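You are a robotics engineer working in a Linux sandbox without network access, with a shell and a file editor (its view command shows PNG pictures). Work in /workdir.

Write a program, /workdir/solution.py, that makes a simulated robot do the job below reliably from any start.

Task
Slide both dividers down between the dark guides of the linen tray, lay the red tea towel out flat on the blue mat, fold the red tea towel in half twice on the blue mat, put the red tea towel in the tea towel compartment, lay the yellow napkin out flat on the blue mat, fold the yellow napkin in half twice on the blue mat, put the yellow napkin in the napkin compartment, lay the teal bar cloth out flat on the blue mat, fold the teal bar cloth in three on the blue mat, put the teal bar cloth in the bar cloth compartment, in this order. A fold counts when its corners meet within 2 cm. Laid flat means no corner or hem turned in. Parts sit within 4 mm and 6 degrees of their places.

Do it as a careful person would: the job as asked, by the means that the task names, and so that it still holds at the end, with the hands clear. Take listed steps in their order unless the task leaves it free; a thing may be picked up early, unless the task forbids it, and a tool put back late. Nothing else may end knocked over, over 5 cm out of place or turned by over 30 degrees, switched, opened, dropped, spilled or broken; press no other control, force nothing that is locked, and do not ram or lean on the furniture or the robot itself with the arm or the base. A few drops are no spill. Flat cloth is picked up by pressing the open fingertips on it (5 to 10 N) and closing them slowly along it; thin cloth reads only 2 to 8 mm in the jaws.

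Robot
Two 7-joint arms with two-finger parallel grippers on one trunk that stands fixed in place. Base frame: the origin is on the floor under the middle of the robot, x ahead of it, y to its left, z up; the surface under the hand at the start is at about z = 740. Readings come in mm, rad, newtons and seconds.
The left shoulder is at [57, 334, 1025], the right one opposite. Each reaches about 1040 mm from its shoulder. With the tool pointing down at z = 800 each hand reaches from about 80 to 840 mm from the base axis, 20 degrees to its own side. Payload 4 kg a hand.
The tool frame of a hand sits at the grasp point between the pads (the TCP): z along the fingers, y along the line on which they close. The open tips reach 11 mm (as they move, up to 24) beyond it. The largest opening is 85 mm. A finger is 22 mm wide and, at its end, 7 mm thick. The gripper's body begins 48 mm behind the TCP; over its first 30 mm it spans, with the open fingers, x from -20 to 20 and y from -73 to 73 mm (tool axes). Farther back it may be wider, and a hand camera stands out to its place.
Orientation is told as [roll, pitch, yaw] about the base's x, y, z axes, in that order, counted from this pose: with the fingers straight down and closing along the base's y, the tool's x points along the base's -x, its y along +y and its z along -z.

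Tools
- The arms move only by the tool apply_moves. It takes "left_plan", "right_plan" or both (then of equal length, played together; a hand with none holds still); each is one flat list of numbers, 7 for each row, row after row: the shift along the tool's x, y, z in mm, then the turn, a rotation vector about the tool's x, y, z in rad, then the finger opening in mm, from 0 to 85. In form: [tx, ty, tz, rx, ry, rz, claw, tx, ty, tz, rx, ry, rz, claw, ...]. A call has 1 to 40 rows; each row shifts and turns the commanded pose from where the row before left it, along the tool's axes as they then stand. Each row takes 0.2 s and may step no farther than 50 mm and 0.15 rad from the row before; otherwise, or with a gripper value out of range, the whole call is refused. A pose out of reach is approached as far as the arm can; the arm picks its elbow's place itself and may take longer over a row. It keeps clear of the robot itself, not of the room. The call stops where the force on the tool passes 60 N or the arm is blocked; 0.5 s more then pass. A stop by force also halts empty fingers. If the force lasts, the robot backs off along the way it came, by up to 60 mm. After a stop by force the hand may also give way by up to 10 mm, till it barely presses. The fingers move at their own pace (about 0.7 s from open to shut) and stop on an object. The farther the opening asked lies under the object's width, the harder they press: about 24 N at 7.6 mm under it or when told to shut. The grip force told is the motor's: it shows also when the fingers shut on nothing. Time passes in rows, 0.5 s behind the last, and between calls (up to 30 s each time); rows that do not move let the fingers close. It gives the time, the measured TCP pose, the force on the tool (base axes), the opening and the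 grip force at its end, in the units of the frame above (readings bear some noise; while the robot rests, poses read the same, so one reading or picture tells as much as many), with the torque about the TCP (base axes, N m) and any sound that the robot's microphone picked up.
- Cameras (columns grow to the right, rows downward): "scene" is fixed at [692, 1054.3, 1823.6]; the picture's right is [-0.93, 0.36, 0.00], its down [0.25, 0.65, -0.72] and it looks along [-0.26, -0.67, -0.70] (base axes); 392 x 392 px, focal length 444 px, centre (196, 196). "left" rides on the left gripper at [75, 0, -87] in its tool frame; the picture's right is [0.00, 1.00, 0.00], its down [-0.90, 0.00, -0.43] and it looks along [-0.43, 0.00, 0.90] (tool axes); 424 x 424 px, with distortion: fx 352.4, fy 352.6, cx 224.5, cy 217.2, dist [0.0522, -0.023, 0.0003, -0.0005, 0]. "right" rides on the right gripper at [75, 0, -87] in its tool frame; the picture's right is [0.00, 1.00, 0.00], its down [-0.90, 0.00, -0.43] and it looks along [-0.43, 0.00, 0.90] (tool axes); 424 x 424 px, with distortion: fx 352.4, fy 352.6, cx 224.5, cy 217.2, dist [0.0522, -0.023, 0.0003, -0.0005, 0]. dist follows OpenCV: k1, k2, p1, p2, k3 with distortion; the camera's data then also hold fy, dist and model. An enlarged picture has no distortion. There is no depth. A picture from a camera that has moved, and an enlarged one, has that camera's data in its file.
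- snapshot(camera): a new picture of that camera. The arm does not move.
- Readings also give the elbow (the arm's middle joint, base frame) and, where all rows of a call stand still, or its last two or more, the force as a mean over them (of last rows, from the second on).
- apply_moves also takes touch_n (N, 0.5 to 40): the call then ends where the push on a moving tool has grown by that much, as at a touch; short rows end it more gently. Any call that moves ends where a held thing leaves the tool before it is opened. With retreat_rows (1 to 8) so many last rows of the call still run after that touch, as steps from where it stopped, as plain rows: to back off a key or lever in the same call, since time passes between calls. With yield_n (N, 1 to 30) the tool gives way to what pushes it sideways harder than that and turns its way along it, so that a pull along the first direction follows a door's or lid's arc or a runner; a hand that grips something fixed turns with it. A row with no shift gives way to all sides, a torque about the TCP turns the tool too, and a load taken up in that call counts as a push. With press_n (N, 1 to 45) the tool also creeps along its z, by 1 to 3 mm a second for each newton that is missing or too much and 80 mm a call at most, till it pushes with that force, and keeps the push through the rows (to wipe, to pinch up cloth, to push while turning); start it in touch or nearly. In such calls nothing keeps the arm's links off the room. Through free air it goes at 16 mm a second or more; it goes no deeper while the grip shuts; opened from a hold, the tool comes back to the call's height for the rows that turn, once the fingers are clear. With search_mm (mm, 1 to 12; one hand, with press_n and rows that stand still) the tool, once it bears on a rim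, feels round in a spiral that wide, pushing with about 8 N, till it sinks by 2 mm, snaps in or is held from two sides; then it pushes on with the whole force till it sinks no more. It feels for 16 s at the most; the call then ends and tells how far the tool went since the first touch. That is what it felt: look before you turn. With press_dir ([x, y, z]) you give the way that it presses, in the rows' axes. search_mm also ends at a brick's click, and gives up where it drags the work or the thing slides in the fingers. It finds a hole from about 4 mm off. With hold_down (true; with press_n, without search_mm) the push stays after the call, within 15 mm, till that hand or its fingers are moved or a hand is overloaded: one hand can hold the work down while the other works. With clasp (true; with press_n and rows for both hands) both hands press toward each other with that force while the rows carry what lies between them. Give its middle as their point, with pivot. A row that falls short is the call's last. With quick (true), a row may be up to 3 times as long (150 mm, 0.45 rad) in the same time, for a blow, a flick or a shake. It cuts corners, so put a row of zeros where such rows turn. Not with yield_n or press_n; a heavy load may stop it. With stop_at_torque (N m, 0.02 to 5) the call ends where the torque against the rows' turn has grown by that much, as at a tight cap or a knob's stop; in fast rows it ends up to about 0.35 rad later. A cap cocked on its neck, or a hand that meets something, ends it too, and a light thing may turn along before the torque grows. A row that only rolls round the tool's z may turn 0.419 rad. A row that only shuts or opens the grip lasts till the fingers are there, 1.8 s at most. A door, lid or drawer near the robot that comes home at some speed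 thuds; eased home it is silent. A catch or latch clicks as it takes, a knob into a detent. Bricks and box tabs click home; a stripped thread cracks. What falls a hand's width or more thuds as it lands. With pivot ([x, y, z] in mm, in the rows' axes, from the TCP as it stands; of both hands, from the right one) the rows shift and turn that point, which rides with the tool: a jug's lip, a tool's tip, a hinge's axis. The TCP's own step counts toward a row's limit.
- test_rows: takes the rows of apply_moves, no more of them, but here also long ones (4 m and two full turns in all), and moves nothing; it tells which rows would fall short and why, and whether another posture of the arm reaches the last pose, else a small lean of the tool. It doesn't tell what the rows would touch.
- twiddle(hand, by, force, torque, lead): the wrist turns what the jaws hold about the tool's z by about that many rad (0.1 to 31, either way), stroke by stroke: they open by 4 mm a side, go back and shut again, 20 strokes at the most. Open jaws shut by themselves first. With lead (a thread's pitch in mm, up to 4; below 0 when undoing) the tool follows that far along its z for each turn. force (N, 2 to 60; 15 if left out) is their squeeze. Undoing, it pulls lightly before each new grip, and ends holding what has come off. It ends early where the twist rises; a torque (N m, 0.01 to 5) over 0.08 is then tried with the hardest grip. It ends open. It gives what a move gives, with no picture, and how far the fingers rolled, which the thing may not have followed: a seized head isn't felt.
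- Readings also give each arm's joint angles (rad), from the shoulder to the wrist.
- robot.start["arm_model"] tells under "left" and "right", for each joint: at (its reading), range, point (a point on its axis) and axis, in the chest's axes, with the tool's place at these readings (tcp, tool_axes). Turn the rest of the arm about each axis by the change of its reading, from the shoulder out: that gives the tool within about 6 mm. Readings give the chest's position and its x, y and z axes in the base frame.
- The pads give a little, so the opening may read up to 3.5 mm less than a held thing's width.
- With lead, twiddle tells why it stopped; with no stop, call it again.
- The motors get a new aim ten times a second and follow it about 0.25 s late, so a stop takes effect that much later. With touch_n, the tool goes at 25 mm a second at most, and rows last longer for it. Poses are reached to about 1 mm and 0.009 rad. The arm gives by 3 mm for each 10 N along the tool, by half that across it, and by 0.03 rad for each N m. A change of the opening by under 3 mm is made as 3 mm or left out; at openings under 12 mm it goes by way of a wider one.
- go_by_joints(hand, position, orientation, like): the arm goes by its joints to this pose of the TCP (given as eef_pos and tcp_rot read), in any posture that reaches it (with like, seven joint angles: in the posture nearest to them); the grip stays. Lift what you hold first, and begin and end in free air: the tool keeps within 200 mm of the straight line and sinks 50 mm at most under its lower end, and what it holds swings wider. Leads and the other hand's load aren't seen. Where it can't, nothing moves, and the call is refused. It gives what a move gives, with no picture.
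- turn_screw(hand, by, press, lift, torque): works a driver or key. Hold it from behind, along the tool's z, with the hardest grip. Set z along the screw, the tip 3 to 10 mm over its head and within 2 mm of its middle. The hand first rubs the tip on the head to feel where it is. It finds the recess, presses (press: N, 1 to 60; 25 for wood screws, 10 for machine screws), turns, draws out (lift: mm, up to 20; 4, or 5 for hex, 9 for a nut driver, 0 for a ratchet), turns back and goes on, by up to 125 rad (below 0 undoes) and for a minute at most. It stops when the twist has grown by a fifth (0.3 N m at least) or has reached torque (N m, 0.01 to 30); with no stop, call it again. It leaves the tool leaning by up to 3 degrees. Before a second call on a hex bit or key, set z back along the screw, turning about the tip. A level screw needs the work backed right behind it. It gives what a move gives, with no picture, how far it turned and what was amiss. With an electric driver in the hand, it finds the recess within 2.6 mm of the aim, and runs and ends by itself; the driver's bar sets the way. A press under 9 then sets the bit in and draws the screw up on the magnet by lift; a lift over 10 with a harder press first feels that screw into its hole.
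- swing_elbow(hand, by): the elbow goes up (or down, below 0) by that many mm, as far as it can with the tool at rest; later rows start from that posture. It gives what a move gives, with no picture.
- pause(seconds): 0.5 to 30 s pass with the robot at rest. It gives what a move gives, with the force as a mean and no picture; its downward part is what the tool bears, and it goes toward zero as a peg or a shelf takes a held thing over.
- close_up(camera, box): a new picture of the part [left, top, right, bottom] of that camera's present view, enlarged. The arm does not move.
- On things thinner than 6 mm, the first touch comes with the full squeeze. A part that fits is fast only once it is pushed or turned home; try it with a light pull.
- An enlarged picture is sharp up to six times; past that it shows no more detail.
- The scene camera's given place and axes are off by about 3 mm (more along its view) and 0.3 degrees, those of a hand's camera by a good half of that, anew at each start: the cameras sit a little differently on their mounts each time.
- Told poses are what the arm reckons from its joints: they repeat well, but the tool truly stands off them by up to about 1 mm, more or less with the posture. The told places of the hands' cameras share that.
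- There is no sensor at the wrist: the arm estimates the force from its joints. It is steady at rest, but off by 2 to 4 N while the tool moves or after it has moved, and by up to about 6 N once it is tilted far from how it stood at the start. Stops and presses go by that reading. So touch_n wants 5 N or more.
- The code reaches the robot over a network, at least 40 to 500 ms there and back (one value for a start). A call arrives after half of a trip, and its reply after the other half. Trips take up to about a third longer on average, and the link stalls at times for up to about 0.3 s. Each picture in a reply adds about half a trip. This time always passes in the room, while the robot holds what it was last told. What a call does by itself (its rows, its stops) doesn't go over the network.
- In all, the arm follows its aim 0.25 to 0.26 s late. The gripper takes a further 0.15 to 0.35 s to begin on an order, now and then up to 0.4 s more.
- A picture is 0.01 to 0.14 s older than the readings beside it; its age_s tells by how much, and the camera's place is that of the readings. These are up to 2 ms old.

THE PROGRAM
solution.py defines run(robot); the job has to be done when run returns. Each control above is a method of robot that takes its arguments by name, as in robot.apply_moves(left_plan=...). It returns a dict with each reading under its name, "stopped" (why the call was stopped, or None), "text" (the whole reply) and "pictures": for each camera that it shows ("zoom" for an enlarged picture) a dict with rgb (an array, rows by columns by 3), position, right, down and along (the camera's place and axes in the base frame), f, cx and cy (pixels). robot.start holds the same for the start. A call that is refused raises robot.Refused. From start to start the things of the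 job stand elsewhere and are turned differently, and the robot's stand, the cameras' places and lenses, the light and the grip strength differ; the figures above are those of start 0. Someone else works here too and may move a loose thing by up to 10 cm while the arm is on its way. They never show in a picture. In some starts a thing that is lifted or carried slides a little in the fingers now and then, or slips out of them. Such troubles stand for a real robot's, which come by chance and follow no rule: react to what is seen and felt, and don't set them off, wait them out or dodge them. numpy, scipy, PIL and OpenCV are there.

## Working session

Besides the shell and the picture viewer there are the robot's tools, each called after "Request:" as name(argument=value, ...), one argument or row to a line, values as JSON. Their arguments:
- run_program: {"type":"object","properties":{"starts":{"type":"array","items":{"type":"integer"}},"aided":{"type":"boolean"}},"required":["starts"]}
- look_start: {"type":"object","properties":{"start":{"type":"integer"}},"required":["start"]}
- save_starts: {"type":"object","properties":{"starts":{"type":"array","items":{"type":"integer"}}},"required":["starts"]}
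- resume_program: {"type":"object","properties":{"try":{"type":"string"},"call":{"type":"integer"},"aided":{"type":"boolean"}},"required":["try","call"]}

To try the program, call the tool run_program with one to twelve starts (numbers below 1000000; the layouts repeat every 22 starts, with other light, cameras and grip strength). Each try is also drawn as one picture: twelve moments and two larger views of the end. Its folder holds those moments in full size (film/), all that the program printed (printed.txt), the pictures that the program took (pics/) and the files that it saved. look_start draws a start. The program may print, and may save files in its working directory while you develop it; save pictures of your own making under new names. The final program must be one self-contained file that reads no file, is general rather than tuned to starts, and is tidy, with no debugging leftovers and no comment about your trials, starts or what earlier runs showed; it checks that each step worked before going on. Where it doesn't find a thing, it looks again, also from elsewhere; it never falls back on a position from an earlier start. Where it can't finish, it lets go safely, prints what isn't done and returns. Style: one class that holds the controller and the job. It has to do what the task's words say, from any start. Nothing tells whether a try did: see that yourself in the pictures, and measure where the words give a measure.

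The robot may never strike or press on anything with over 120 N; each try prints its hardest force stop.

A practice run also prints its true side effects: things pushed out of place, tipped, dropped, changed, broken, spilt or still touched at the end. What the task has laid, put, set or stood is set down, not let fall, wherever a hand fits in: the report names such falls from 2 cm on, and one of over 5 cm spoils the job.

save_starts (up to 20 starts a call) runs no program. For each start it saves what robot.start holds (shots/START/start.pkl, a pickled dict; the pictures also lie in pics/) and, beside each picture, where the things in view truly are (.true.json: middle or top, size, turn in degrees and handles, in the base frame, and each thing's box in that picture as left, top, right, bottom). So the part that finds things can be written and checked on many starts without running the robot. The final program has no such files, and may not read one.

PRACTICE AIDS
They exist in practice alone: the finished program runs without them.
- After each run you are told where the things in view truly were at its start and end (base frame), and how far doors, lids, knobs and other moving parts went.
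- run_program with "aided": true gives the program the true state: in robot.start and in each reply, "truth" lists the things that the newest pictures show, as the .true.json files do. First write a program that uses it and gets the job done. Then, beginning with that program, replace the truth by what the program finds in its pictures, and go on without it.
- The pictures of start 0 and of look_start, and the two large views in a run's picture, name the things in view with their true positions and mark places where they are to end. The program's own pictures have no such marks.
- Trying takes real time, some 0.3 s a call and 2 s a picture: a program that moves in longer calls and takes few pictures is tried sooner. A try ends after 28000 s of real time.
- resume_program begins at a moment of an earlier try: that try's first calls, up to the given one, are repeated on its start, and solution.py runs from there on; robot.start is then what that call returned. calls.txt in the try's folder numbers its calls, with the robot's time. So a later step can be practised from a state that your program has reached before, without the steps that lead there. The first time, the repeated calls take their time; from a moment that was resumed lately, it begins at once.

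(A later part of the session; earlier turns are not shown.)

```bash
cd /workdir; cat dev/p2_core.py; cat dev/p3_tray.py
```

```text
class LinenJob:
    def __init__(self, robot):
        self.robot = robot
        self.reading = robot.start
        self.grip = {hand: 85.0 for hand in HANDS}
        self.mount = {hand: np.zeros(6) for hand in HANDS}
        self.mat = np.array([440., 0.])
        self.mat_turn = 0.0
        self.level = 742.0
        self.tray = self.tray_in_scene = None
        self.obstacles = []
        self.random = np.random.default_rng(0)

    # ------------------------------------------------------------------ moving

    def pose(self, hand):
        axes = Rotation.from_euler("xyz", self.reading[hand + "_tcp_rot"]).as_matrix() @ DOWN
        up = -axes[:, 2]
        pose = pose_at(self.reading[hand + "_eef_pos"], 0, 0, unit(up[:2]) * np.arctan2(np.hypot(*up[:2]), up[2]))
        pose[:3] = self.reading[hand + "_eef_pos"] - TIP * up
        closing = DOWN @ axes_of(pose).T @ axes[:, 1]
        by_joint = bearing(wrist_of(hand, pose)) + SIDE[hand] * (np.pi - self.reading[hand + "_joint angles"][6])
        pose[3] = by_joint + wrapped(bearing(closing) - np.pi / 2 - by_joint)
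        return pose

    def poses(self, hands=HANDS):
        return {hand: self.pose(hand) for hand in hands}

    def force(self, hand):
        return np.array(self.reading.get(hand + "_mean force", self.reading[hand + "_force"]))

    def width(self, hand):
        return self.reading[hand + "_gripper_width"]

    def play(self, path, grips=None, **options):
        """Play a list of poses for one or both hands, one row each.  True if it was played to its end."""
        for first in range(0, len(path), 40):
            plans = {}
            for hand in path[0]:
                rows, last = [], self.pose(hand)
                for number, poses in enumerate(path[first:first + 40], first):
                    axes, then = axes_of(last), axes_of(poses[hand])
                    shift = poses[hand][:3] - TIP * then[:, 2] - last[:3] + TIP * axes[:, 2]
                    if grips is not None:
                        self.grip[hand] = np.broadcast_to(grips, len(path))[number]
                    rows += [*axes.T @ shift, *Rotation.from_matrix(axes.T @ then).as_rotvec(), self.grip[hand]]
                    last = poses[hand]
                plans[hand + "_plan"] = [float(value) for value in rows]
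            self.reading = self.robot.apply_moves(**plans, **options)
            if self.reading["stopped"] or "out of reach" in self.reading["text"]:
                return False
        return True

    def path_through(self, stations, step=44.0):
        """Evenly paced rows from where the hands are, straight from station to station."""
        path = [self.poses(stations[0])]
        for station in stations:
            last = path[-1]
            changes = [station[hand] - last[hand] for hand in station]
            count = int(np.ceil(max(max(np.linalg.norm(c[:3]) / step, np.linalg.norm(c[3:]) / 0.135, 1) for c in changes)))
            path += [{hand: last[hand] + (station[hand] - last[hand]) * (k + 1) / count for hand in station} for k in range(count)]
        return path[1:]

    def move(self, *stations, grip=None, step=44.0, **options):
        return self.play(self.path_through(stations, step), grip, **options)

    def nudge(self, hands, by, **options):
        return self.move({hand: shifted(self.pose(hand), by) for hand in hands}, **options)

    def set_fingers(self, hands, *openings, **options):
        self.play([self.poses(hands)] * len(openings), openings, **options)

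    def rest_pose(self, hand):
        return pose_at((400, SIDE[hand] * 400 + SIDE[hand] * max(0, SIDE[hand] * self.mat[1])), self.level + 300, SIDE[hand] * OUTWARD)

    def route(self, goals):
        """Rows to the goals, clear of the table's things and of each other; a hand with no goal makes way."""
        safe = self.level + 95
        now = self.poses()
        rest = {hand: self.rest_pose(hand) for hand in HANDS}
        raised = {hand: at_height(pose, max(pose[2], safe)) for hand, pose in now.items()}

        def parted(poses):
            apart = 30 * unit(poses["left"][:2] - poses["right"][:2]) + [0, 110]
            return {hand: shifted(pose, SIDE[hand] * apart) for hand, pose in poses.items()}

        options = []
        for end in [dict(raised, **goals), dict(rest, **goals)] if len(goals) == 1 else [goals]:
            over = {hand: at_height(pose, max(pose[2], safe)) for hand, pose in end.items()}
            for detour in ([], [parted(raised)], [parted(over)], [parted(raised), parted(over)], [parted(raised), rest, parted(over)]):
                stations = [raised] + detour + [over, end]
                kept = [s for s, last in zip(stations, [now] + stations) if max(np.abs(s[h] - last[h]).max() for h in HANDS) > 0.01]
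                path = self.path_through(kept or [now])
                excess = np.array([faults(poses, 45) for poses in path])
                risk = (excess[:, -1] ** 2).sum() / 150 + np.maximum(excess[:, :-1] - 15, 0).sum() / 30
                options.append((risk + len(path), path))
                if risk < 1:
                    break
        return min(options, key=lambda option: option[0])[1]

    def travel(self, goals, grip=None):
        """Take the hands to their goals, by way of their rest poses if need be.  True once they are there."""
        for again in (False, True):
            if again:
                self.nudge(HANDS, [0, 0, 20])
                for hand in HANDS:
                    self.move({hand: shifted(self.pose(hand), [0, SIDE[hand] * 120])})
                self.move({hand: self.rest_pose(hand) for hand in HANDS})
            path = self.route(goals)
            if not self.play(path, grip) and not self.reading["stopped"]:
                self.move(path[-1], grip=grip)
            if all(np.linalg.norm(self.pose(hand)[:3] - goal[:3]) < 5 for hand, goal in goals.items()):
                return True
        return False

    def take_posture(self, hand):
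        """Bring an arm to its own side, elbow up, with the wrist well clear of its stops."""
        pose = self.rest_pose(hand)
        self.reading = self.robot.go_by_joints(hand=hand, position=(pose[:3] + [0, 0, TIP]).tolist(),
                                               orientation=[0., 0., wrapped(pose[3])], like=[-0.2, 0.2, 0., 1.55, 0., 1.4, -1.57])

    # ------------------------------------------------------------------ seeing

    def develop(self, pic, camera):
        """A picture with its tints, its part that no finger hides, and its camera's true place."""
        pic = dict(pic, camera=camera, tint=tint_of(pic["rgb"]), clear=np.ones(pic["rgb"].shape[:2], np.uint8))
        pic["clear"][[0, -1]] = pic["clear"][:, [0, -1]] = 0
        if camera in HANDS:
            pose = self.pose(camera)
            for way in (1, -1):
                pad = self.width(camera) / 2 - 2
                finger = [(x, way * y, z) for x in (-14, 14) for y, z in ((pad, 0), (pad + 16, 0), (pad, -45), (pad + 45, -50))]
                pixels = project(pic, pose[:3] + np.array(finger) @ axes_of(pose).T)
                cv2.fillConvexPoly(pic["clear"], cv2.convexHull(np.round(pixels).astype(np.int32)), 0)
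            pic = self.remounted(pic, self.mount[camera])
        return pic

    @staticmethod
    def remounted(pic, error):
        axes = np.array([pic["right"], pic["down"], pic["along"]]).T
        right, down, along = (axes @ Rotation.from_rotvec(error[3:] / 1000).as_matrix()).T
        return dict(pic, position=pic["position"] + axes @ error[:3], right=right, down=down, along=along)

    def picture(self, camera):
        return self.develop(self.robot.snapshot(camera=camera)["pictures"][camera], camera)

    def view_poses(self, hands, middle, apart=130.0, height=330.0):
        """Poses high over a place, from which each camera looks in from its hand's own side."""
        return eased({hand: pose_at(middle + [0, SIDE[hand] * apart], self.level + height, SIDE[hand] * OUTWARD) for hand in hands})[0]

    def mat_rim(self, pic, reach):
        """Points of the mat's rim in a picture, as lines of sight in the camera's axes, and their sides."""
        sights, sides = [], []
        across = np.arange(-reach, reach + 0.1, 0.25)
        for side in range(4):
            out = heading(self.mat_turn + side * np.pi / 2)
            depth, length = MAT_SIZE[side % 2] / 2, MAT_SIZE[1 - side % 2] / 2
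            feet = self.mat + depth * out + np.arange(10 - length, length - 9, 8)[:, None] * normal(out)
            tint, seen = sample(pic, feet[:, None] + across[:, None] * out, self.level)
            blue = tint[..., :2] @ MAT_TINT / (MAT_TINT @ MAT_TINT)
            odd = np.abs(cross(tint[..., :2], unit(MAT_TINT))).max(1)
            inner, outer = blue[:, :8].mean(1), blue[:, -8:].mean(1)
            good = seen.all(1) & (np.abs(inner - 1) < 0.2) & (np.abs(outer) < 0.2) & (odd < 0.08)
            share = (blue > (inner * 0.55 + outer * 0.45)[:, None]).mean(1)
            rim = feet[good] + (2 * share[good, None] - 1) * reach * out
            rays = np.c_[rim, np.full(len(rim), self.level)] - pic["position"]
            sights.append(rays @ np.array([pic["right"], pic["down"], pic["along"]]).T)
            sides += [side] * len(rim)
        return np.vstack(sights), np.array(sides, int)

    def fit_mat(self, pics):
        """Fit the mat's place, and how each hand's camera sits on its mount, to the mat's rim."""
        for reach in (14, 5):
            rims = [self.mat_rim(self.remounted(pic, self.mount[pic["camera"]]), reach) for pic in pics]

            def misfit(x):
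                errors = [x[3:4] / 3, x[4:] / np.tile([0.5] * 3 + [0.8] * 3, 2)]
                for pic, (sights, sides) in zip(pics, rims):
                    cam = self.remounted(pic, x[4:].reshape(2, 6)[HANDS.index(pic["camera"])])
                    rays = sights @ np.array([cam["right"], cam["down"], cam["along"]])
                    out = heading(x[2] / 1000 + sides * np.pi / 2).T
                    from_outside = out @ (cam["position"][:2] - x[:2]) > MAT_SIZE[sides % 2] / 2
                    drop = self.level - 2 * from_outside - cam["position"][2]
                    points = cam["position"][:2] + rays[:, :2] * (drop / rays[:, 2])[:, None]
                    blur = x[3] * drop / 400
                    errors.append((((points - x[:2]) * out).sum(1) - MAT_SIZE[sides % 2] / 2 - blur) / 1.5)
                return np.concatenate(errors)

            if len(set(np.concatenate([sides for _, sides in rims]))) < 3:
                return False
            guess = np.r_[self.mat, self.mat_turn * 1000, 0, self.mount["left"], self.mount["right"]]
            x = optimize.least_squares(misfit, guess, loss="soft_l1").x
            self.mat, self.mat_turn = x[:2], x[2] / 1000
            self.mount = dict(zip(HANDS, x[4:].reshape(2, 6)))
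        return True

    def feel_level(self):
        """Learn the mat's height by setting both hands' fingertips on it."""
        poses = {hand: pose_at(self.mat + [0, SIDE[hand] * 90], self.level + 25, SIDE[hand] * OUTWARD) for hand in HANDS}
        self.travel(poses, 20)
        self.set_fingers(HANDS, *[20] * 14, press_n=8)
        pressed = [self.pose(hand)[2] for hand in HANDS if self.force(hand)[2] > 5]
        if pressed:
            self.level = min(pressed) + 0.5

    def find_mat(self):
        """Find the mat, and use its rim to learn how the hands' cameras really sit."""
        places = grid((500, 0), (400, 800), 2.0)
        pics = [self.picture(camera) for camera in ("scene",) + HANDS]
        for _ in range(4):
            patches = [patch_of(pic, "blue", places, self.level)[0] for pic in pics]
            blue = np.any([np.zeros(places.shape[:2], bool)] + [p for p in patches if p is not None], 0)
            if blue.any():
                middle, size, turn = cv2.minAreaRect(places[blue].astype(np.float32))
                self.mat, self.mat_turn = np.array(middle), wrapped(np.radians(turn), np.pi / 2)
                if np.abs(np.sort(size) - MAT_SIZE).max() < 25:
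                    break
            self.travel(self.view_poses(HANDS, self.mat))
            pics = [self.picture(hand) for hand in HANDS]
        else:
            raise Stuck("the blue mat is not to be seen")
        self.feel_level()
        pics = []
        for x, y, height, yaw in ((130, 215, 105, 1.5), (40, 130, 285, 1.0), (-110, 225, 105, 0.5), (-40, 170, 285, 1.5)):
            poses = {hand: pose_at(self.mat + [x, SIDE[hand] * y], self.level + height, SIDE[hand] * yaw * np.pi) for hand in HANDS}
            self.travel(eased(poses)[0], 85)
            pics += [self.picture(hand) for hand in HANDS]
        if not self.fit_mat(pics):
            raise Stuck("the rim of the blue mat is not to be seen")

    def on_mat(self, points, margin=0.0):
        offsets = np.atleast_2d(points) - self.mat
        along = heading(self.mat_turn)
        return (np.abs(np.c_[offsets @ along, offsets @ normal(along)]) < MAT_SIZE / 2 + margin).all()

    def shape_in(self, pics, colour, middle):
        """A cloth's outline and corners where all the pictures agree on it, or None."""
        places = grid(middle, 300)
        views = [(pic, *patch_of(pic, colour, places, self.level + 2)) for pic in pics]
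        views = [view for view in views if view[1] is not None]
        if not views:
            return None
        seen = np.any([seen for _, _, seen in views], 0)
        mask = seen & np.all([patch | ~ndimage.binary_erosion(seen, iterations=3) for _, patch, seen in views], 0)
        mask &= np.any([patch for _, patch, _ in views], 0)
        if mask.sum() < 1000:
            return None
        mask = main_part(mask, mask)
        seen[[0, -1]] = seen[:, [0, -1]] = False
        outline = outline_of(mask, places)
        shape = dict(outline=outline, corners=corners_of(outline), area=mask.sum(), middle=places[mask].mean(0),
                     whole=not (mask & ndimage.binary_dilation(~seen, iterations=4)).any())
        if len(views) == 2:
            self.gauge_heights(shape["corners"], [(pic, corners_of(outline_of(patch, places))) for pic, patch, _ in views])
        return shape

    def gauge_heights(self, corners, views):
        """Give a height to each corner that both views show."""
        heights = np.arange(-4, 45, 0.5)
        for corner in corners:
            rays = []
            for pic, twins in views:
                twins = [t for t in twins if t["inward"] @ corner["inward"] > 0.7 and np.linalg.norm(t["tip"] - corner["tip"]) < 25]
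                if twins:
                    tip = min((t["tip"] for t in twins), key=lambda tip: np.linalg.norm(tip - corner["tip"]))
                    rays.append(lifted(pic, tip, self.level + 2, self.level + heights[:, None]))
            if len(rays) == 2:
                apart = np.linalg.norm(rays[0] - rays[1], axis=1)
                if apart.min() < 5:
                    corner["height"] = heights[apart.argmin()]

    def sightings(self, spotted):
< truncated lines 273-288 >
...nd in HANDS], colour, middle)
            if shape is None or not self.on_mat(shape["middle"]):
                return None
            if shape["whole"]:
                break
            middle = shape["middle"]
        return shape


    # ------------------------------------------------------------------ the tray and its dividers

    def tray_patch(self, pic, places):
        """The tray's patch on a grid of places (None without it), and the grid's seen part."""
        patch, seen = patch_of(pic, "bamboo", places, self.level + 46)
        return (patch if patch is not None and patch.sum() * (places[1, 0, 0] - places[0, 0, 0]) ** 2 > 35000 else None), seen

    def tray_by_scene(self, start):
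        pic, places = self.picture("scene"), grid(start[:2], 400, 2.0)
        patch, seen = self.tray_patch(pic, places)
        return start if patch is None else fit_box([view_of(pic, patch, seen, places, self.level + 46)], start, TRAY, [0, 1, 3], (40, 12, 4))

    def tray_has_moved(self):
        now = self.tray_by_scene(self.tray_in_scene)
        return np.abs(box_corners(now, TRAY) - box_corners(self.tray_in_scene, TRAY)).max() > 12

    def in_tray(self, along, height):
        return self.tray[:3] + [*along * heading(self.tray[3]), height - TRAY[2] / 2]

    def tray_at(self, middle):
        """The tray's box from a close look at a place, or None; its dark guides tell which way round it stands."""
        for _ in range(3):
            places, views, pics, covered = grid(middle, 420), [], [], []
            for shift, yaw in ((-40, -OUTWARD), (40, np.pi - OUTWARD)):
                self.travel(eased({"right": pose_at(middle + [0, shift], self.level + 400, yaw)})[0], 85)
                pics.append(self.picture("right"))
                patch, seen = self.tray_patch(pics[-1], places)
                if patch is None:
                    return None
                views.append(view_of(pics[-1], patch, seen, places, self.level + 46))
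                covered.append(places[patch])
            centre, size, turn = cv2.minAreaRect(np.vstack(covered).astype(np.float32))
            tray = np.array([*centre, self.level + 22, np.radians(turn + 90 * (size[0] < size[1])), 0, 0])
            tray = fit_box(views, tray, TRAY, [0, 1, 3], (15, 4))
            if np.linalg.norm(tray[:2] - middle) < 50 and (np.abs(off_box(views, tray, TRAY)) < 3).mean() > 0.6:
                posts = np.array([[slot + a, b] for slot in SLOTS for a in (-7, 7) for b in (-136, 136)]) @ box_axes(tray)[:2, :2].T
                light = [np.median([sample(pic, (tray[:2] + way * posts)[None], tray[2])[0][0, :, 2] for pic in pics]) for way in (1, -1)]
                return tray + [0, 0, 0, np.pi * (light[0] > light[1]), 0, 0]
            middle = tray[:2]
        return None

    def find_tray(self):
        for middle in self.sightings(lambda pic, places: self.tray_patch(pic, places)[0]):
            tray = self.tray_at(middle)
            if tray is not None:
                self.travel({hand: self.rest_pose(hand) for hand in HANDS})
                self.tray, self.tray_in_scene = tray, self.tray_by_scene(tray)
                return
        raise Stuck("the linen tray is not to be seen")

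    def strips_in(self, pic, places):
        """The long patches of bamboo outside the tray on a grid of places, and the grid's seen part."""
        tint, seen = sample(pic, places, self.level + 24)
        step = places[1, 0, 0] - places[0, 0, 0]
        off_tray = off_box([(pic["position"], self.level + 24, places.reshape(-1, 2))], self.tray, TRAY).reshape(seen.shape)
        seen &= off_tray > 4 + 4 * step
        yellow = colour_masks(tint, "yellow")[1] & seen & (tint[..., 2] > np.log(60))
        seen &= cv2.distanceTransform((~ndimage.binary_opening(yellow)).astype(np.uint8), cv2.DIST_L2, 3) * step > 30
        labels = ndimage.label(colour_masks(tint, "bamboo")[0] & seen, np.ones((3, 3)))[0]
        long = [k + 1 for k, spans in enumerate(ndimage.find_objects(labels)) if max(s.stop - s.start for s in spans) * step > 60]
        return np.where(np.isin(labels, long), labels, 0), seen

    def dividers_in(self, pics, middle):
        """The boxes of the dividers that the pictures show."""
        places, views, guesses, found = grid(middle, 280, 0.8), [], [], []
        for pic in pics:
            labels, seen = self.strips_in(pic, places)
            views.append(view_of(pic, labels > 0, seen, places, self.level + 24))
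            for label in np.unique(labels)[1:]:
                centre, size, turn = cv2.minAreaRect(places[labels == label].astype(np.float32))
                yaw = np.radians(turn + 90 * (size[0] < size[1]))
                if max(size) > 200:
                    guesses += [np.array([*centre + across * normal(heading(yaw)), self.level + z, yaw, 0, roll])
                                for across in np.arange(-(min(size) // 16), min(size) // 16 + 1) * 8
                                for z, roll in ((22, 0), (21, np.pi / 2), (3, np.pi / 2), (16, 1), (16, -1))]

        def worth(box, leeway):
            off = off_box(views, box, DIVIDER)
            return (np.abs(off) < leeway).sum() - 2 * (off < -2 * leeway).sum()

        while guesses and len(found) < 2:
            guesses.sort(key=lambda box: -worth(box, 4))
            box = max((fit_box(views, box, DIVIDER, list(range(6)), (6, 1.5)) for box in guesses[:6]), key=lambda box: worth(box, 1.5))
            if worth(box, 1.5) < 60 * len(pics):
                break
            if abs(wrapped(box[5], np.pi)) < 0.2 and abs(box[4]) < 0.05:
                upright = np.r_[box[:2], self.level + (20 if self.on_mat(box[:2]) else 24), box[3], 0, 0]
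                box = fit_box(views, upright, DIVIDER, [0, 1, 3], (2,))
            slid = box + np.arange(-16, 16.1, 0.5)[:, None] * np.r_[box_axes(box)[:, 0], 0, 0, 0]
            worths = np.array([worth(box, 2) for box in slid])
            box = np.average(slid, 0, np.exp((worths - worths.max()) / 4))
            found.append(box)
            views = without(views, off_box(views, box, DIVIDER) < 3)
        return found

    def find_dividers(self, near):
        """The dividers that are not in the tray, sought first at a place if one is given."""
        def spotted(pic, places):
            labels = self.strips_in(pic, places)[0] * (np.linalg.norm(places - self.mat, axis=2) < 560)
            return main_part(labels, labels > 0) if labels.any() else None

        for middle in itertools.chain([] if near is None else [near], self.sightings(spotted)):
            for _ in range(2):
                pics = []
                for shift in (-110, 30):
                    self.travel(self.view_poses(HANDS, middle + [shift, 0], 110, 290), 85)
                    pics += [self.picture(hand) for hand in HANDS]
                found = self.dividers_in(pics, middle)
                if not found:
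                    break
                if np.linalg.norm(found[0][:2] - middle) < 90:
                    return found
                middle = found[0][:2]
        raise Stuck("a divider is not to be seen")

    @staticmethod
    def lie_of(box):
        """Whether a divider stands on its edge, and its axis that points up."""
        axes = box_axes(box)
        standing = abs(axes[2, 2]) > 0.8
        up = axes[:, 2 if standing else 1]
        return standing, up * np.sign(up[2])

    @staticmethod
    def holding(hold, centre, yaw, tilt=0.0):
        """The pose of a hand that holds a divider on edge, off its middle and leaning along it."""
        offset, lean = hold
        return pose_at(centre[:2] + offset * heading(yaw), centre[2] + 2 - offset * tilt, yaw, (lean + tilt) * heading(yaw))

    def plan_hold(self, hand, box, goal, across):
        """How a hand can take a divider from its box to a goal: (hold, pose that takes it, yaw at the goal), or None."""
        standing, up = self.lie_of(box)
        holds = sorted(itertools.product((0, 40, -40, 80, -80), (0, 0.2, -0.2, 0.4, -0.4)), key=lambda hold: abs(hold[0]) / 130 + abs(hold[1]))
        for hold, yaw, later in itertools.product(holds, yaws_across(hand, box[:2], normal(heading(box[3]))), yaws_across(hand, goal[:2], across)):
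            take = shifted(self.holding(hold, box[:3] - 9 * (not standing) * up, yaw, up[:2] @ heading(yaw)),
                           [0, 0, 0, 0, *normal(heading(yaw)) * np.arcsin(normal(heading(yaw)) @ up[:2]) * (not standing)])
            poses = [shifted(pose, [0, 0, z]) for pose in (take, self.holding(hold, goal, later)) for z in (0, 75)]
            if all(faults({hand: pose}).max() == 0 and wrist_room(hand, pose) > 0.25 for pose in poses):
                return hold, take, later
        return None

    def take_divider(self, hand, box, pose):
        """Grip a divider and draw it up.  True if the hand has it."""
        standing = self.lie_of(box)[0]
        opening, width = (26, DIVIDER[1]) if standing else (56, DIVIDER[2])
        if not self.travel({hand: shifted(pose, [0, 0, 110]), OTHER[hand]: self.rest_pose(OTHER[hand])}, opening):
            return False
        pic, places = self.picture(hand), grid(box[:2], 150, 0.8)
        labels, seen = self.strips_in(pic, places)
        if (np.abs(off_box([view_of(pic, labels > 0, seen, places, self.level + 24)], box, DIVIDER)) < 3).sum() < 50:
            return False
        self.move({hand: shifted(pose, [0, 0, 30])})
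        if not self.move({hand: pose}, step=6, touch_n=7):
            if self.pose(hand)[2] > pose[2] + 9:
                return False
            self.nudge([hand], [0, 0, 3])
        self.set_fingers([hand], 0)
        if abs(self.width(hand) - width) > 5:
            self.let_go([hand], opening)
            return False
        return self.nudge([hand], [0, 0, self.level + 105 - pose[2]], step=25) and self.holds([hand])

    def stand_divider(self, hand, hold, spot, yaw):
        """Set the held divider down on its edge."""
        pose = self.holding(hold, spot, yaw)
        if self.move({hand: shifted(pose, [0, 0, 85])}, {hand: shifted(pose, [0, 0, 35])}):
            self.move({hand: shifted(pose, [0, 0, -8])}, step=5, touch_n=8)
            self.set_fingers([hand], 0, 0, 0, press_n=5)
        self.let_go([hand], 30)

    def turn_on_edge(self, giver, offset, spot):
        """Pass a divider that is held flat to the other hand, which takes it by its faces; gives that hand's hold."""
        taker = OTHER[giver]
        centre, along = spot + [0, 0, 90], np.array([1., 0.])
        yaws = {hand: yaws_across(hand, centre[:2], normal(along))[0] for hand in HANDS}
        grips = {giver: offset * heading(yaws[giver])}
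        grips[taker] = grips[giver] - 70 * np.copysign(1, grips[giver] @ along) * along
        ups = {hand: np.array([0, SIDE[hand], 1]) / np.sqrt(2) for hand in HANDS}

        def at(hand, back):
            tips = centre + [*grips[hand], 0] + back * ups[hand]
            return pose_at(tips, tips[2], yaws[hand], (0, SIDE[hand] * np.pi / 4))

        self.set_fingers([taker], 40)
        if not (self.move({giver: at(giver, -5)}) and self.move({taker: at(taker, 150)}, {taker: at(taker, 40)})
                and self.move({taker: at(taker, 2)}, step=6, touch_n=7)):
            return None
        self.set_fingers([taker], 0)
        if not self.holds([taker]):
            return None
        self.set_fingers([giver], 60)
        self.move({giver: at(giver, 150)}, {giver: self.rest_pose(giver)})
        return grips[taker] @ heading(yaws[taker]), 0.0

    def slide_in(self, hold, seat, yaw):
        """Lower the held divider between its guides, one end first.  True if it is home."""
        def at(shift, height, tilt):
            return {"right": self.holding(hold, seat + [*shift * heading(yaw), height], yaw, tilt)}

        if not self.move(at(-3, 80, 0.07), at(-3, 62, 0.07)) or self.tray_has_moved():
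            return False
        self.move(at(-3, 39, 0.07), step=5, touch_n=8)
        touched = not self.move(at(5.5, 39, 0.07), step=1.2, touch_n=6)
        shift = (self.pose("right")[:2] - at(0, 39, 0.07)["right"][:2]) @ heading(yaw) - (2.6 if touched else 2.0)
        self.move(at(shift, 39, 0.07), at(shift, 24, 0), at(shift, -8, 0), step=5, touch_n=9)
        if self.holds(["right"]):
            self.set_fingers(["right"], 0, 0, 0, press_n=8)
        if self.holds(["right"]) and self.pose("right")[2] > seat[2] + 12:
            self.nudge(["right"], [0, 0, 60], step=25)
            return False
        self.let_go(["right"], 26)
        return self.is_seated(seat, yaw)

    def is_seated(self, seat, yaw):
        """Feel whether a divider's top edge is level with the rim near both of its ends."""
        for way in (1, -1):
            pose = self.holding((90 * way, 0), seat + [0, 0, DIVIDER[2] / 2 - 2], yaw)
            self.travel(eased({"right": shifted(pose, [0, 0, 45])}, 20)[0], 0)
            if self.move(eased({"right": shifted(pose, [0, 0, -7])}, 20)[0], step=5, touch_n=8) or abs(self.pose("right")[2] - pose[2]) > 4.5:
                return False
        return True

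    def fit_divider(self, slot):
        """Bring a divider from wherever it is, and however it lies, between the guides of a slot."""
        spot = np.array([self.mat[0], np.clip(-60, self.mat[1] - 90, self.mat[1] + 90), self.level + 20])
        near = None
        for _ in range(10):
            if self.tray_has_moved():
                self.find_tray()
            seat, across = self.in_tray(slot, 28), heading(self.tray[3])
            found = self.find_dividers(near)
            if len(found) == 2 and not self.obstacles:
                self.obstacles = [footprint(np.r_[(found[0] + found[1])[:3] / 2, found[0][3], 0, 0], np.array([180, 100, 20]))]
            box = min(found, key=lambda box: box[0] + 200 * (not self.lie_of(box)[0]))
            near, standing = box[:2], self.lie_of(box)[0]
            errands = [("right", seat)] * standing + [("left", spot), ("right", spot)]
            plans = [(hand, goal, self.plan_hold(hand, box, goal, across)) for hand, goal in errands]
            hand, goal, plan = next((entry for entry in plans if entry[2]), plans[0])
            if plan is None:
                raise Stuck("a divider is out of reach")
            hold, pose, yaw = plan
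            if not self.take_divider(hand, box, pose):
                continue
            if not standing:
                hold, hand = self.turn_on_edge(hand, hold[0], spot), OTHER[hand]
                yaw = yaws_across(hand, spot[:2], across)[0]
                if hold is None:
                    self.give_up_hold(HANDS)
                    near = spot[:2]
                    continue
            if goal is seat and self.slide_in(hold, seat, yaw):
                return
            near = None
            if self.holds([hand]):
                self.stand_divider(hand, hold, spot, yaw)
                near = spot[:2]
        raise Stuck("a divider does not go between its guides")
```

```bash
cd /workdir; sed -n 270,295p dev/p2_core.py; cat dev/p4_cloth.py; cat dev/p5_fold.py
```

```text
                    corner["height"] = heights[apart.argmin()]

    def sightings(self, spotted):
        """Rough places of a thing: by the scene camera, then by looking the table over."""
        places = grid((560, self.mat[1]), (360, 680), 3.0)
        for spot in [None] + list(itertools.product((620, 380), (-60, 330, -400, 120, 560))):
            camera = "scene" if spot is None else HANDS[int(self.mat[1] + spot[1] < 0)]
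            if spot is not None:
                self.travel(self.view_poses([camera], np.array([spot[0], self.mat[1] + spot[1]]), 40), 85)
            mask = spotted(self.picture(camera), places)
            if mask is not None:
                yield places[mask].mean(0)

    def look_at_mat(self, colour):
        """The shape of a cloth that lies on the mat, from both hands' cameras; None if it is not there."""
        middle = self.mat
        for _ in range(2):
            self.travel(self.view_poses(HANDS, middle), 85)
            shape = self.shape_in([self.picture(hand) for hand in HANDS], colour, middle)
            if shape is None or not self.on_mat(shape["middle"]):
                return None
            if shape["whole"]:
                break
            middle = shape["middle"]
        return shape

    # ------------------------------------------------------------------ handling cloth

    def work_fingers(self, hands, widths, draws, force):
        """Press the fingertips on the cloth and take them through the widths.

        A hand with a way in `draws` moves so that its finger on that side stays in its place."""
        for _ in range(3):
            now, first = self.poses(hands), min(self.width(hand) for hand in hands)
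            path = [{hand: shifted(now[hand], [*draws.get(hand, np.zeros(2)) * (first - width) / 2, tip_rise(first) - tip_rise(width)])
                     for hand in hands} for width in widths]
            if self.play(path, widths, press_n=force):
                return
            reached = min(self.width(hand) for hand in hands)
            widths = [reached] * 3 + [width for width in widths[:-1] if (width - reached) * (widths[-1] - reached) > 0] + widths[-1:]

    def pinch(self, poses, opening, draws={}, lift=(0, 0, 30)):
        """Pinch the cloth at the given poses and raise it a little.  True if every hand has it."""
        def at(height):
            return {hand: at_height(pose, self.level + height + 11 * np.sin(np.linalg.norm(pose[4:])) - tip_rise(opening))
                    for hand, pose in poses.items()}

        if not self.travel(eased(at(65), 20)[0], opening) or not self.move(at(32)):
            return False
        self.move(at(7), step=5, touch_n=7)
        if any(self.pose(hand)[2] > pose[2] and self.force(hand)[2] > 4 for hand, pose in at(16).items()):
            return False
        self.work_fingers(poses, [opening] * 5 + [*np.arange(opening - 5, 12, -5), 0, 0, 0], draws, 10)
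        self.nudge(poses, lift)
        return self.holds(poses)

    def unpinch(self, hands, opening, draws={}):
        """Undo a pinch: smooth its pleat out on the mat, and rise."""
        self.work_fingers(hands, [0] * 4 + [*np.arange(14, opening - 3, 7), opening, opening, opening], draws, 6)
        self.nudge(hands, [0, 0, 60], step=30)

    def holds(self, hands):
        return all(self.width(hand) > 0.6 for hand in hands)

    def let_go(self, hands, opening=36.0):
        self.set_fingers(hands, opening)
        self.nudge(hands, [0, 0, 60], step=30)

    def give_up_hold(self, hands):
        """Trail whatever the hands still hold down on the mat, and let go."""
        empty = [hand for hand in hands if not self.holds([hand])]
        for hand in empty:
            self.let_go([hand])
        held = self.poses([hand for hand in hands if hand not in empty])
        if held:
            middle, height = np.split(np.mean([pose[:3] for pose in held.values()], 0) - [0, 0, self.level], [2])
            toward = unit(self.mat - middle) * min(height[0] - 15, np.linalg.norm(self.mat - middle) + 100) * (height[0] > 70)
            lowered = {hand: at_height(shifted(pose, toward), self.level + 15) for hand, pose in held.items()}
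            self.move(eased(lowered)[0], step=30)
            self.let_go(held)

    def plan_drag(self, hand, spot, across, colour):
        """A way to pinch one spot, let the cloth hang from it and trail it out along the mat, with its cost."""
        length = np.hypot(*CLOTHS[colour]["size"]) - 30
        end = self.mat + [10, -SIDE[hand] * min(length / 2, 205)]
        top = end + [0, SIDE[hand] * (length + 20)]
        drafts = []
        for yaw in yaws_across(hand, spot, across):
            stations = [(pose_at(spot, self.level, yaw), 20), (pose_at(spot, self.level + 60, yaw), 20),
                        (pose_at((3 * spot + top) / 4, self.level + 0.7 * length, yaw), 1),
                        (pose_at(top, self.level + length + 10, SIDE[hand] * np.pi), 1),
                        (pose_at((top + end) / 2, self.level + length / 2 + 10, SIDE[hand] * np.pi), 1),
                        (pose_at(end, self.level + 10, SIDE[hand] * np.pi), 1.5)]
            drafts.append(([({hand: pose}, rocking) for pose, rocking in stations], 0))
        return best_way(drafts)

    def drag_out(self, way, opening):
        hands = list(way[0])
        self.travel({OTHER[hands[0]]: self.rest_pose(OTHER[hands[0]])})
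        if self.pinch(way[0], opening) and self.move(*way[2:4]) and self.move(*way[4:], step=38):
            self.let_go(hands)
            return True
        self.give_up_hold(hands)
        return False

    def landings(self, width, depth, strict):
        """The ways to trail a cloth of this width and depth down on the mat: (way, end, price)."""
        found = []
        for side in range(4):
            trail = heading(self.mat_turn + side * np.pi / 2)
            length, breadth = MAT_SIZE[side % 2], MAT_SIZE[1 - side % 2]
            room = np.maximum(np.roll([length - depth, breadth - width], side) / 2 - 30, 0)
            middle = self.mat + np.clip([420, 0] - self.mat, -room, room)
            overhang = max(depth - length + 20, 0) + max(width - breadth + 20, 0)
            price = overhang / (10 if strict else 80) + 0.15 * (side % 2)
            found.append((trail, middle + trail * (min(depth, length - 20) / 2 - 22), price))
        return found

    def plan_lay(self, holds, inward, span, landings, profile):
        """A way to lift a cloth by two holds, keep them `span` apart and trail it down, with its cost.

        A hold is a spot and the direction in which the fingers close.  The cloth lies toward `inward`.
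        The profile gives the way down as (distance to go, height, lean)."""
        drafts = []
        for (left, right), (trail, end, price) in itertools.product((holds, holds[::-1]), landings):
            line, centre = left[0] - right[0], (left[0] + right[0]) / 2
            outward = -np.sign(cross(line, inward)) * normal(line)
            turn = wrapped(bearing(trail) - bearing(outward))
            top, height = end - profile[0][0] * trail, profile[0][1]
            keys = [(centre, 0, 0, np.linalg.norm(line), 0, 20), (centre, 60, 0, span - 3, 0, 4),
                    ((2 * centre + top) / 3, max(height * 0.6, 80), 0.25, span - 3, 0, 1),
                    ((centre + 2 * top) / 3, height * 0.9, 0.65, span - 3, 0, 1), (top, height, 1, span - 3, 0, 1)]
            keys += [(end - back * trail, z, 1, span, lean, 1 if back else 8) for back, z, lean in profile]
            for yaws in itertools.product(yaws_across("left", *left), yaws_across("right", *right)):
                stations = [({hand: pose_at(middle + SIDE[hand] * apart / 2 * heading(bearing(line) + turn * share),
                                            self.level + z, yaw + turn * share, lean * trail)
                              for hand, yaw in zip(HANDS, yaws)}, rocking) for middle, z, share, apart, lean, rocking in keys]
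                drafts.append((stations, price + 0.1 * abs(turn)))
        return best_way(drafts)

    @staticmethod
    def draws_of(poses):
        """For each of two hands, the way along its fingers' line toward the other, as far as it points there."""
        ways = {}
        for hand, pose in poses.items():
            closing = normal(heading(pose[3]))
            ways[hand] = closing * (closing @ unit(poses[OTHER[hand]][:2] - pose[:2]))
        return ways

    def line_of_hands(self):
        return self.pose("left")[:2] - self.pose("right")[:2]

    def tension(self):
        return (self.force("right") - self.force("left"))[:2] @ unit(self.line_of_hands()) / 2

    def stretch(self, longest):
        """Part the hands till the cloth between them is just taut; gives by how much they have parted."""
        line = self.line_of_hands()
        for _ in range(3):
            room = longest - np.linalg.norm(self.line_of_hands())
            parted = {hand: shifted(self.pose(hand), SIDE[hand] * room / 2 * unit(line)) for hand in HANDS}
            if room < 5 or self.move(parted, step=5, touch_n=5) or self.tension() > 1.8 or not self.holds(HANDS):
                break
        return self.line_of_hands() - line - (1.5 * np.clip(self.tension(), 0, 14) + 2) * unit(line)

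    def lay_by_two(self, way, opening, longest=None):
        """Follow a way from plan_lay; with `longest`, the span is found by pulling."""
        if self.pinch(way[0], opening, self.draws_of(way[0])) and self.move(*way[2:6]):
            if longest:
                more = self.stretch(longest)
                way = way[:5] + [eased({hand: shifted(pose_at(pose, pose[2], pose[3]), SIDE[hand] * more / 2)
                                        for hand, pose in poses.items()}, 2)[0] for poses in way[5:]]
            if self.move(*way[5:], step=34):
                self.unpinch(HANDS, opening + 6, self.draws_of(way[-1]))
                return True
        self.give_up_hold(HANDS)
        return False

    # ------------------------------------------------------------------ spreading

    INSET = 15

    @staticmethod
    def trueness(corner):
        """Log odds that a corner of the outline is one of the cloth's own, lying open."""
        height = 8 if corner["height"] is None else np.clip(corner["height"], 2, 14)
        return (2.2 - 6.9 * max(corner["angle"] - 1.66, 0) - 1.75 * max(1.48 - corner["angle"], 0) + 0.2 * min(corner["gap"], 5)
                - 0.24 * height + 0.6 * np.log(min(min(corner["runs"]), 150) / 50))

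    @staticmethod
    def hem_spot(outline, corner, way, distance):
        """The spot for a pinch across the outline at a distance from a corner, and the way inward there."""
        before, at, after = outline[(corner["index"] + way * (int(distance) + np.array([-6, 0, 6]))) % len(outline)]
        inward = way * normal(unit(after - before))
        return at + 14 * inward, inward

    def corner_spot(self, outline, corner, way):
        return self.hem_spot(outline, corner, way, max(min(self.INSET, corner["runs"][way < 0] - 8), 15 / np.tan(min(corner["angle"], 1.6) / 2)))

    def flat_quad(self, shape, colour, leeway=0.0):
        """The corners of a cloth that lies flat on the mat, else None."""
        quad, misfit = quad_of(shape["outline"])
        sides = np.sort(np.linalg.norm(quad - np.roll(quad, 1, 0), axis=1))
        blunt = max(np.linalg.norm(shape["outline"] - corner, axis=1).min() for corner in quad)
        short = np.repeat(CLOTHS[colour]["size"][::-1], 2) - sides
        flat = shape["whole"] and max(misfit, blunt) < 8 + leeway and np.abs(short).max() < 16 + leeway and self.on_mat(quad, 3)
        return quad if flat else None

    def drag_by_corner(self, shape, colour, hands):
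        """Trail the cloth out by the best of its corners that a hand can get at."""
        holds = [(min(max(self.trueness(corner), -3), 1) + self.random.normal(0, 0.7), *self.corner_spot(shape["outline"], corner, way), 32)
                 for corner, way in itertools.product(shape["corners"], (1, -1))]
        holds += [(self.random.normal(-3, 1), shape["middle"], heading(angle), 50) for angle in (0, np.pi / 2)]
        best = -np.inf, None, None
        for (promise, spot, across, opening), hand in itertools.product(sorted(holds, key=lambda hold: -hold[0]), hands):
            if promise > best[0] and self.is_free(spot):
                way, cost = self.plan_drag(hand, spot, across, colour)
                best = max(best, (promise - 3 * cost, way, opening), key=lambda option: option[0])
        if best[1] is None:
            raise Stuck(f"the {CLOTHS[colour]['name']} is out of reach")
        return self.drag_out(*best[1:])

    def is_free(self, spot):
        """Whether fingers can come down on a spot: on the table, and clear of the tray and the divider rest."""
        return spot[0] > self.mat[0] - MAT_SIZE[0] / 2 - 5 and all(
            cv2.pointPolygonTest(box.astype(np.float32), tuple(map(float, spot)), True) < -28 for box in self.obstacles + [footprint(self.tray, TRAY)])

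    def fetch(self, colour):
        """Bring a cloth from wherever it lies onto the mat."""
        for middle in self.sightings(lambda pic, places: patch_of(pic, colour, places, self.level + 10)[0]):
            hand = "left" if middle[1] > -100 else "right"
            for _ in range(2):
                self.travel(self.view_poses([hand], middle, 10), 85)
                shape = self.shape_in([self.picture(hand)], colour, middle)
                if shape is None or shape["whole"]:
                    break
                middle = shape["middle"]
            if shape is not None:
                return self.drag_by_corner(shape, colour, HANDS if abs(middle[1]) < 100 else [hand])
        raise Stuck(f"the {CLOTHS[colour]['name']} is not to be seen")

    def holds_for(self, shape, colour):
        """Pairs of spots to lay the cloth down by: (promise, spots, inward, span, width, depth, longest)."""
        corners, outline = shape["corners"], shape["outline"]
        long, short = CLOTHS[colour]["size"]
        for corner, way in itertools.product(corners, (1, -1)):
            odds, run = self.trueness(corner), corner["runs"][way < 0]
            ends = [(way * (c["index"] - corner["index"]) % len(outline), c) for c in corners if c is not corner]
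            length, end = min(ends, key=lambda entry: entry[0], default=(0, corner))
            side = min((long, short), key=lambda side: abs(side - length))
            chord = end["tip"] - corner["tip"]
            whole = -22 < length - side < 14 and np.linalg.norm(chord) > length - 25 and run > length - 80
            if whole and min(odds, self.trueness(end)) > -1:
                spots = [self.hem_spot(outline, corner, way, at)[0] for at in (self.INSET, length - self.INSET)]
                span = min(length, side) - 2 * self.INSET
                yield 4 + odds + self.trueness(end), spots, way * normal(chord), span, side, long + short - side, None
            elif run > 85 + self.INSET - 15 and corner["angle"] > 1.1:
                far = min(run - 22, (long if run > short + 10 else short) - 20)
                spots = [self.hem_spot(outline, corner, way, at)[0] for at in (self.INSET, far)]
                depth = max(np.hypot(long + short - side, side - far) for side in (long, short) if side > far)
                yield odds + 2.5 * np.log(far / 70), spots, way * normal(spots[1] - spots[0]), far - self.INSET - 1, far + 100, depth, None
        for first, second in itertools.combinations(corners, 2):
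            line = second["tip"] - first["tip"]
            inward = normal(line) * np.sign(normal(line) @ (shape["middle"] - first["tip"]) + 1e-6)
            spots = [max((self.corner_spot(outline, c, way) for way in (1, -1)), key=lambda spot: abs(spot[1] @ inward))[0] for c in (first, second)]
            apart = np.linalg.norm(spots[0] - spots[1])
            odds = sorted(max(self.trueness(c), -3) for c in (first, second))
            if 100 < apart < long + 10:
                yield 0.5 * odds[1] + 0.7 * odds[0] - 1, spots, inward, apart - 4, 330, 0.85 * np.hypot(long, short), np.hypot(long, short)

    def open_further(self, shape, colour, whim):
        """Lay the cloth down anew by the places that promise most; `whim` lets chance have a say."""
        holds = [(hold[0] + self.random.normal(0, whim), *hold[1:]) for hold in self.holds_for(shape, colour)]
        best = -1.5, None, None
        for promise, spots, inward, span, width, depth, longest in sorted(holds, key=lambda hold: -hold[0]):
            if promise > best[0] and all(self.is_free(spot) for spot in spots):
                profile = [(depth + 15, depth + 5, 0), (depth / 2 + 8, depth / 2 + 5, 0), (0, 6, 0)]
                way, cost = self.plan_lay([(spot, inward) for spot in spots], inward, span, self.landings(width, depth, width in CLOTHS[colour]["size"]), profile)
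                best = max(best, (promise - cost, way, longest), key=lambda option: option[0])
        if best[1] is None:
            return self.drag_by_corner(shape, colour, HANDS)
        return self.lay_by_two(best[1], 32 if best[2] else 30, best[2])

    def spread(self, colour, tries=16):
        """Lay a cloth out flat on the mat; gives its corners."""
        self.fetch(colour)
        for count in range(tries):
            shape = self.look_at_mat(colour)
            if shape is None:
                self.fetch(colour)
                continue
            quad = self.flat_quad(shape, colour, np.clip(count - 3, 0, 6))
            if quad is not None:
                return quad
            self.open_further(shape, colour, 0.3 + 0.1 * count)
        raise Stuck(f"the {CLOTHS[colour]['name']} does not lie flat")

    # ------------------------------------------------------------------ folding

    @staticmethod
    def facing(quad, way):
        """A figure's corners, beginning with the two of the side that lies farthest along a way."""
        return np.roll(quad, -np.argmax((quad + np.roll(quad, -1, 0)) @ way), 0)

    def plan_halving(self, quad, trail, opening, offset, profile):
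        """A way to lift a cloth by the line halfway along `trail` and lay it down doubled, with its cost."""
        quad = self.facing(quad, trail)
        middles = (quad[[0, 1]] + quad[[3, 2]]) / 2
        along = unit(middles[1] - middles[0])
        spots = middles + [13 * along, -13 * along] + offset * normal(along)
        depth, width = np.linalg.norm(quad[0] + quad[1] - quad[2] - quad[3]) / 4, np.linalg.norm(middles[1] - middles[0])
        landing = max(self.landings(width, depth + 40, True), key=lambda landing: landing[0] @ trail)
        return self.plan_lay([(spot, normal(along)) for spot in spots], -trail, width - 27, [landing], profile(depth - opening / 2 + 4))

    def plan_turnover(self, quad, forth, count, inset, opening, reach, low, tilt):
        """A way to pinch the cloth's rear hem and take it `reach` ahead along `forth`, over the rest, with its cost."""
        quad = self.facing(quad, -forth)
        along = unit(quad[1] - quad[0])
        forth = normal(along)
        insets = np.array([inset * along, -inset * along])
        starts = quad[:2] + insets + (opening / 2 - 2) * forth
        ends = quad[[3, 2]] + insets + reach * forth
        if count == 1:
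            starts, ends = starts.mean(0, keepdims=True), ends.mean(0, keepdims=True)
        starts_in = starts + opening / 2 * forth
        high = 0.38 * np.linalg.norm(ends - starts_in, axis=1).mean() + low / 2
        keys = [(0, 50, 0, 4), (0.3, high, 0, 1), (0.66, high, 0.6, 1), (0.9, low + 0.4 * high, 1, 1), (1, low, 1, 4)]
        drafts = []
        for hands in itertools.permutations(HANDS, count):
            for yaws in itertools.product(*[yaws_across(hand, start, forth) for hand, start in zip(hands, starts)]):
                stations = [({hand: pose_at(start, self.level, yaw) for hand, start, yaw in zip(hands, starts, yaws)}, 20)]
                stations += [({hand: pose_at(start + share * (end - start), self.level + z, yaw, lean * tilt * forth)
                               for hand, start, end, yaw in zip(hands, starts_in, ends, yaws)}, rocking) for share, z, lean, rocking in keys]
                drafts.append((stations, 0))
        return (*best_way(drafts), forth)
```

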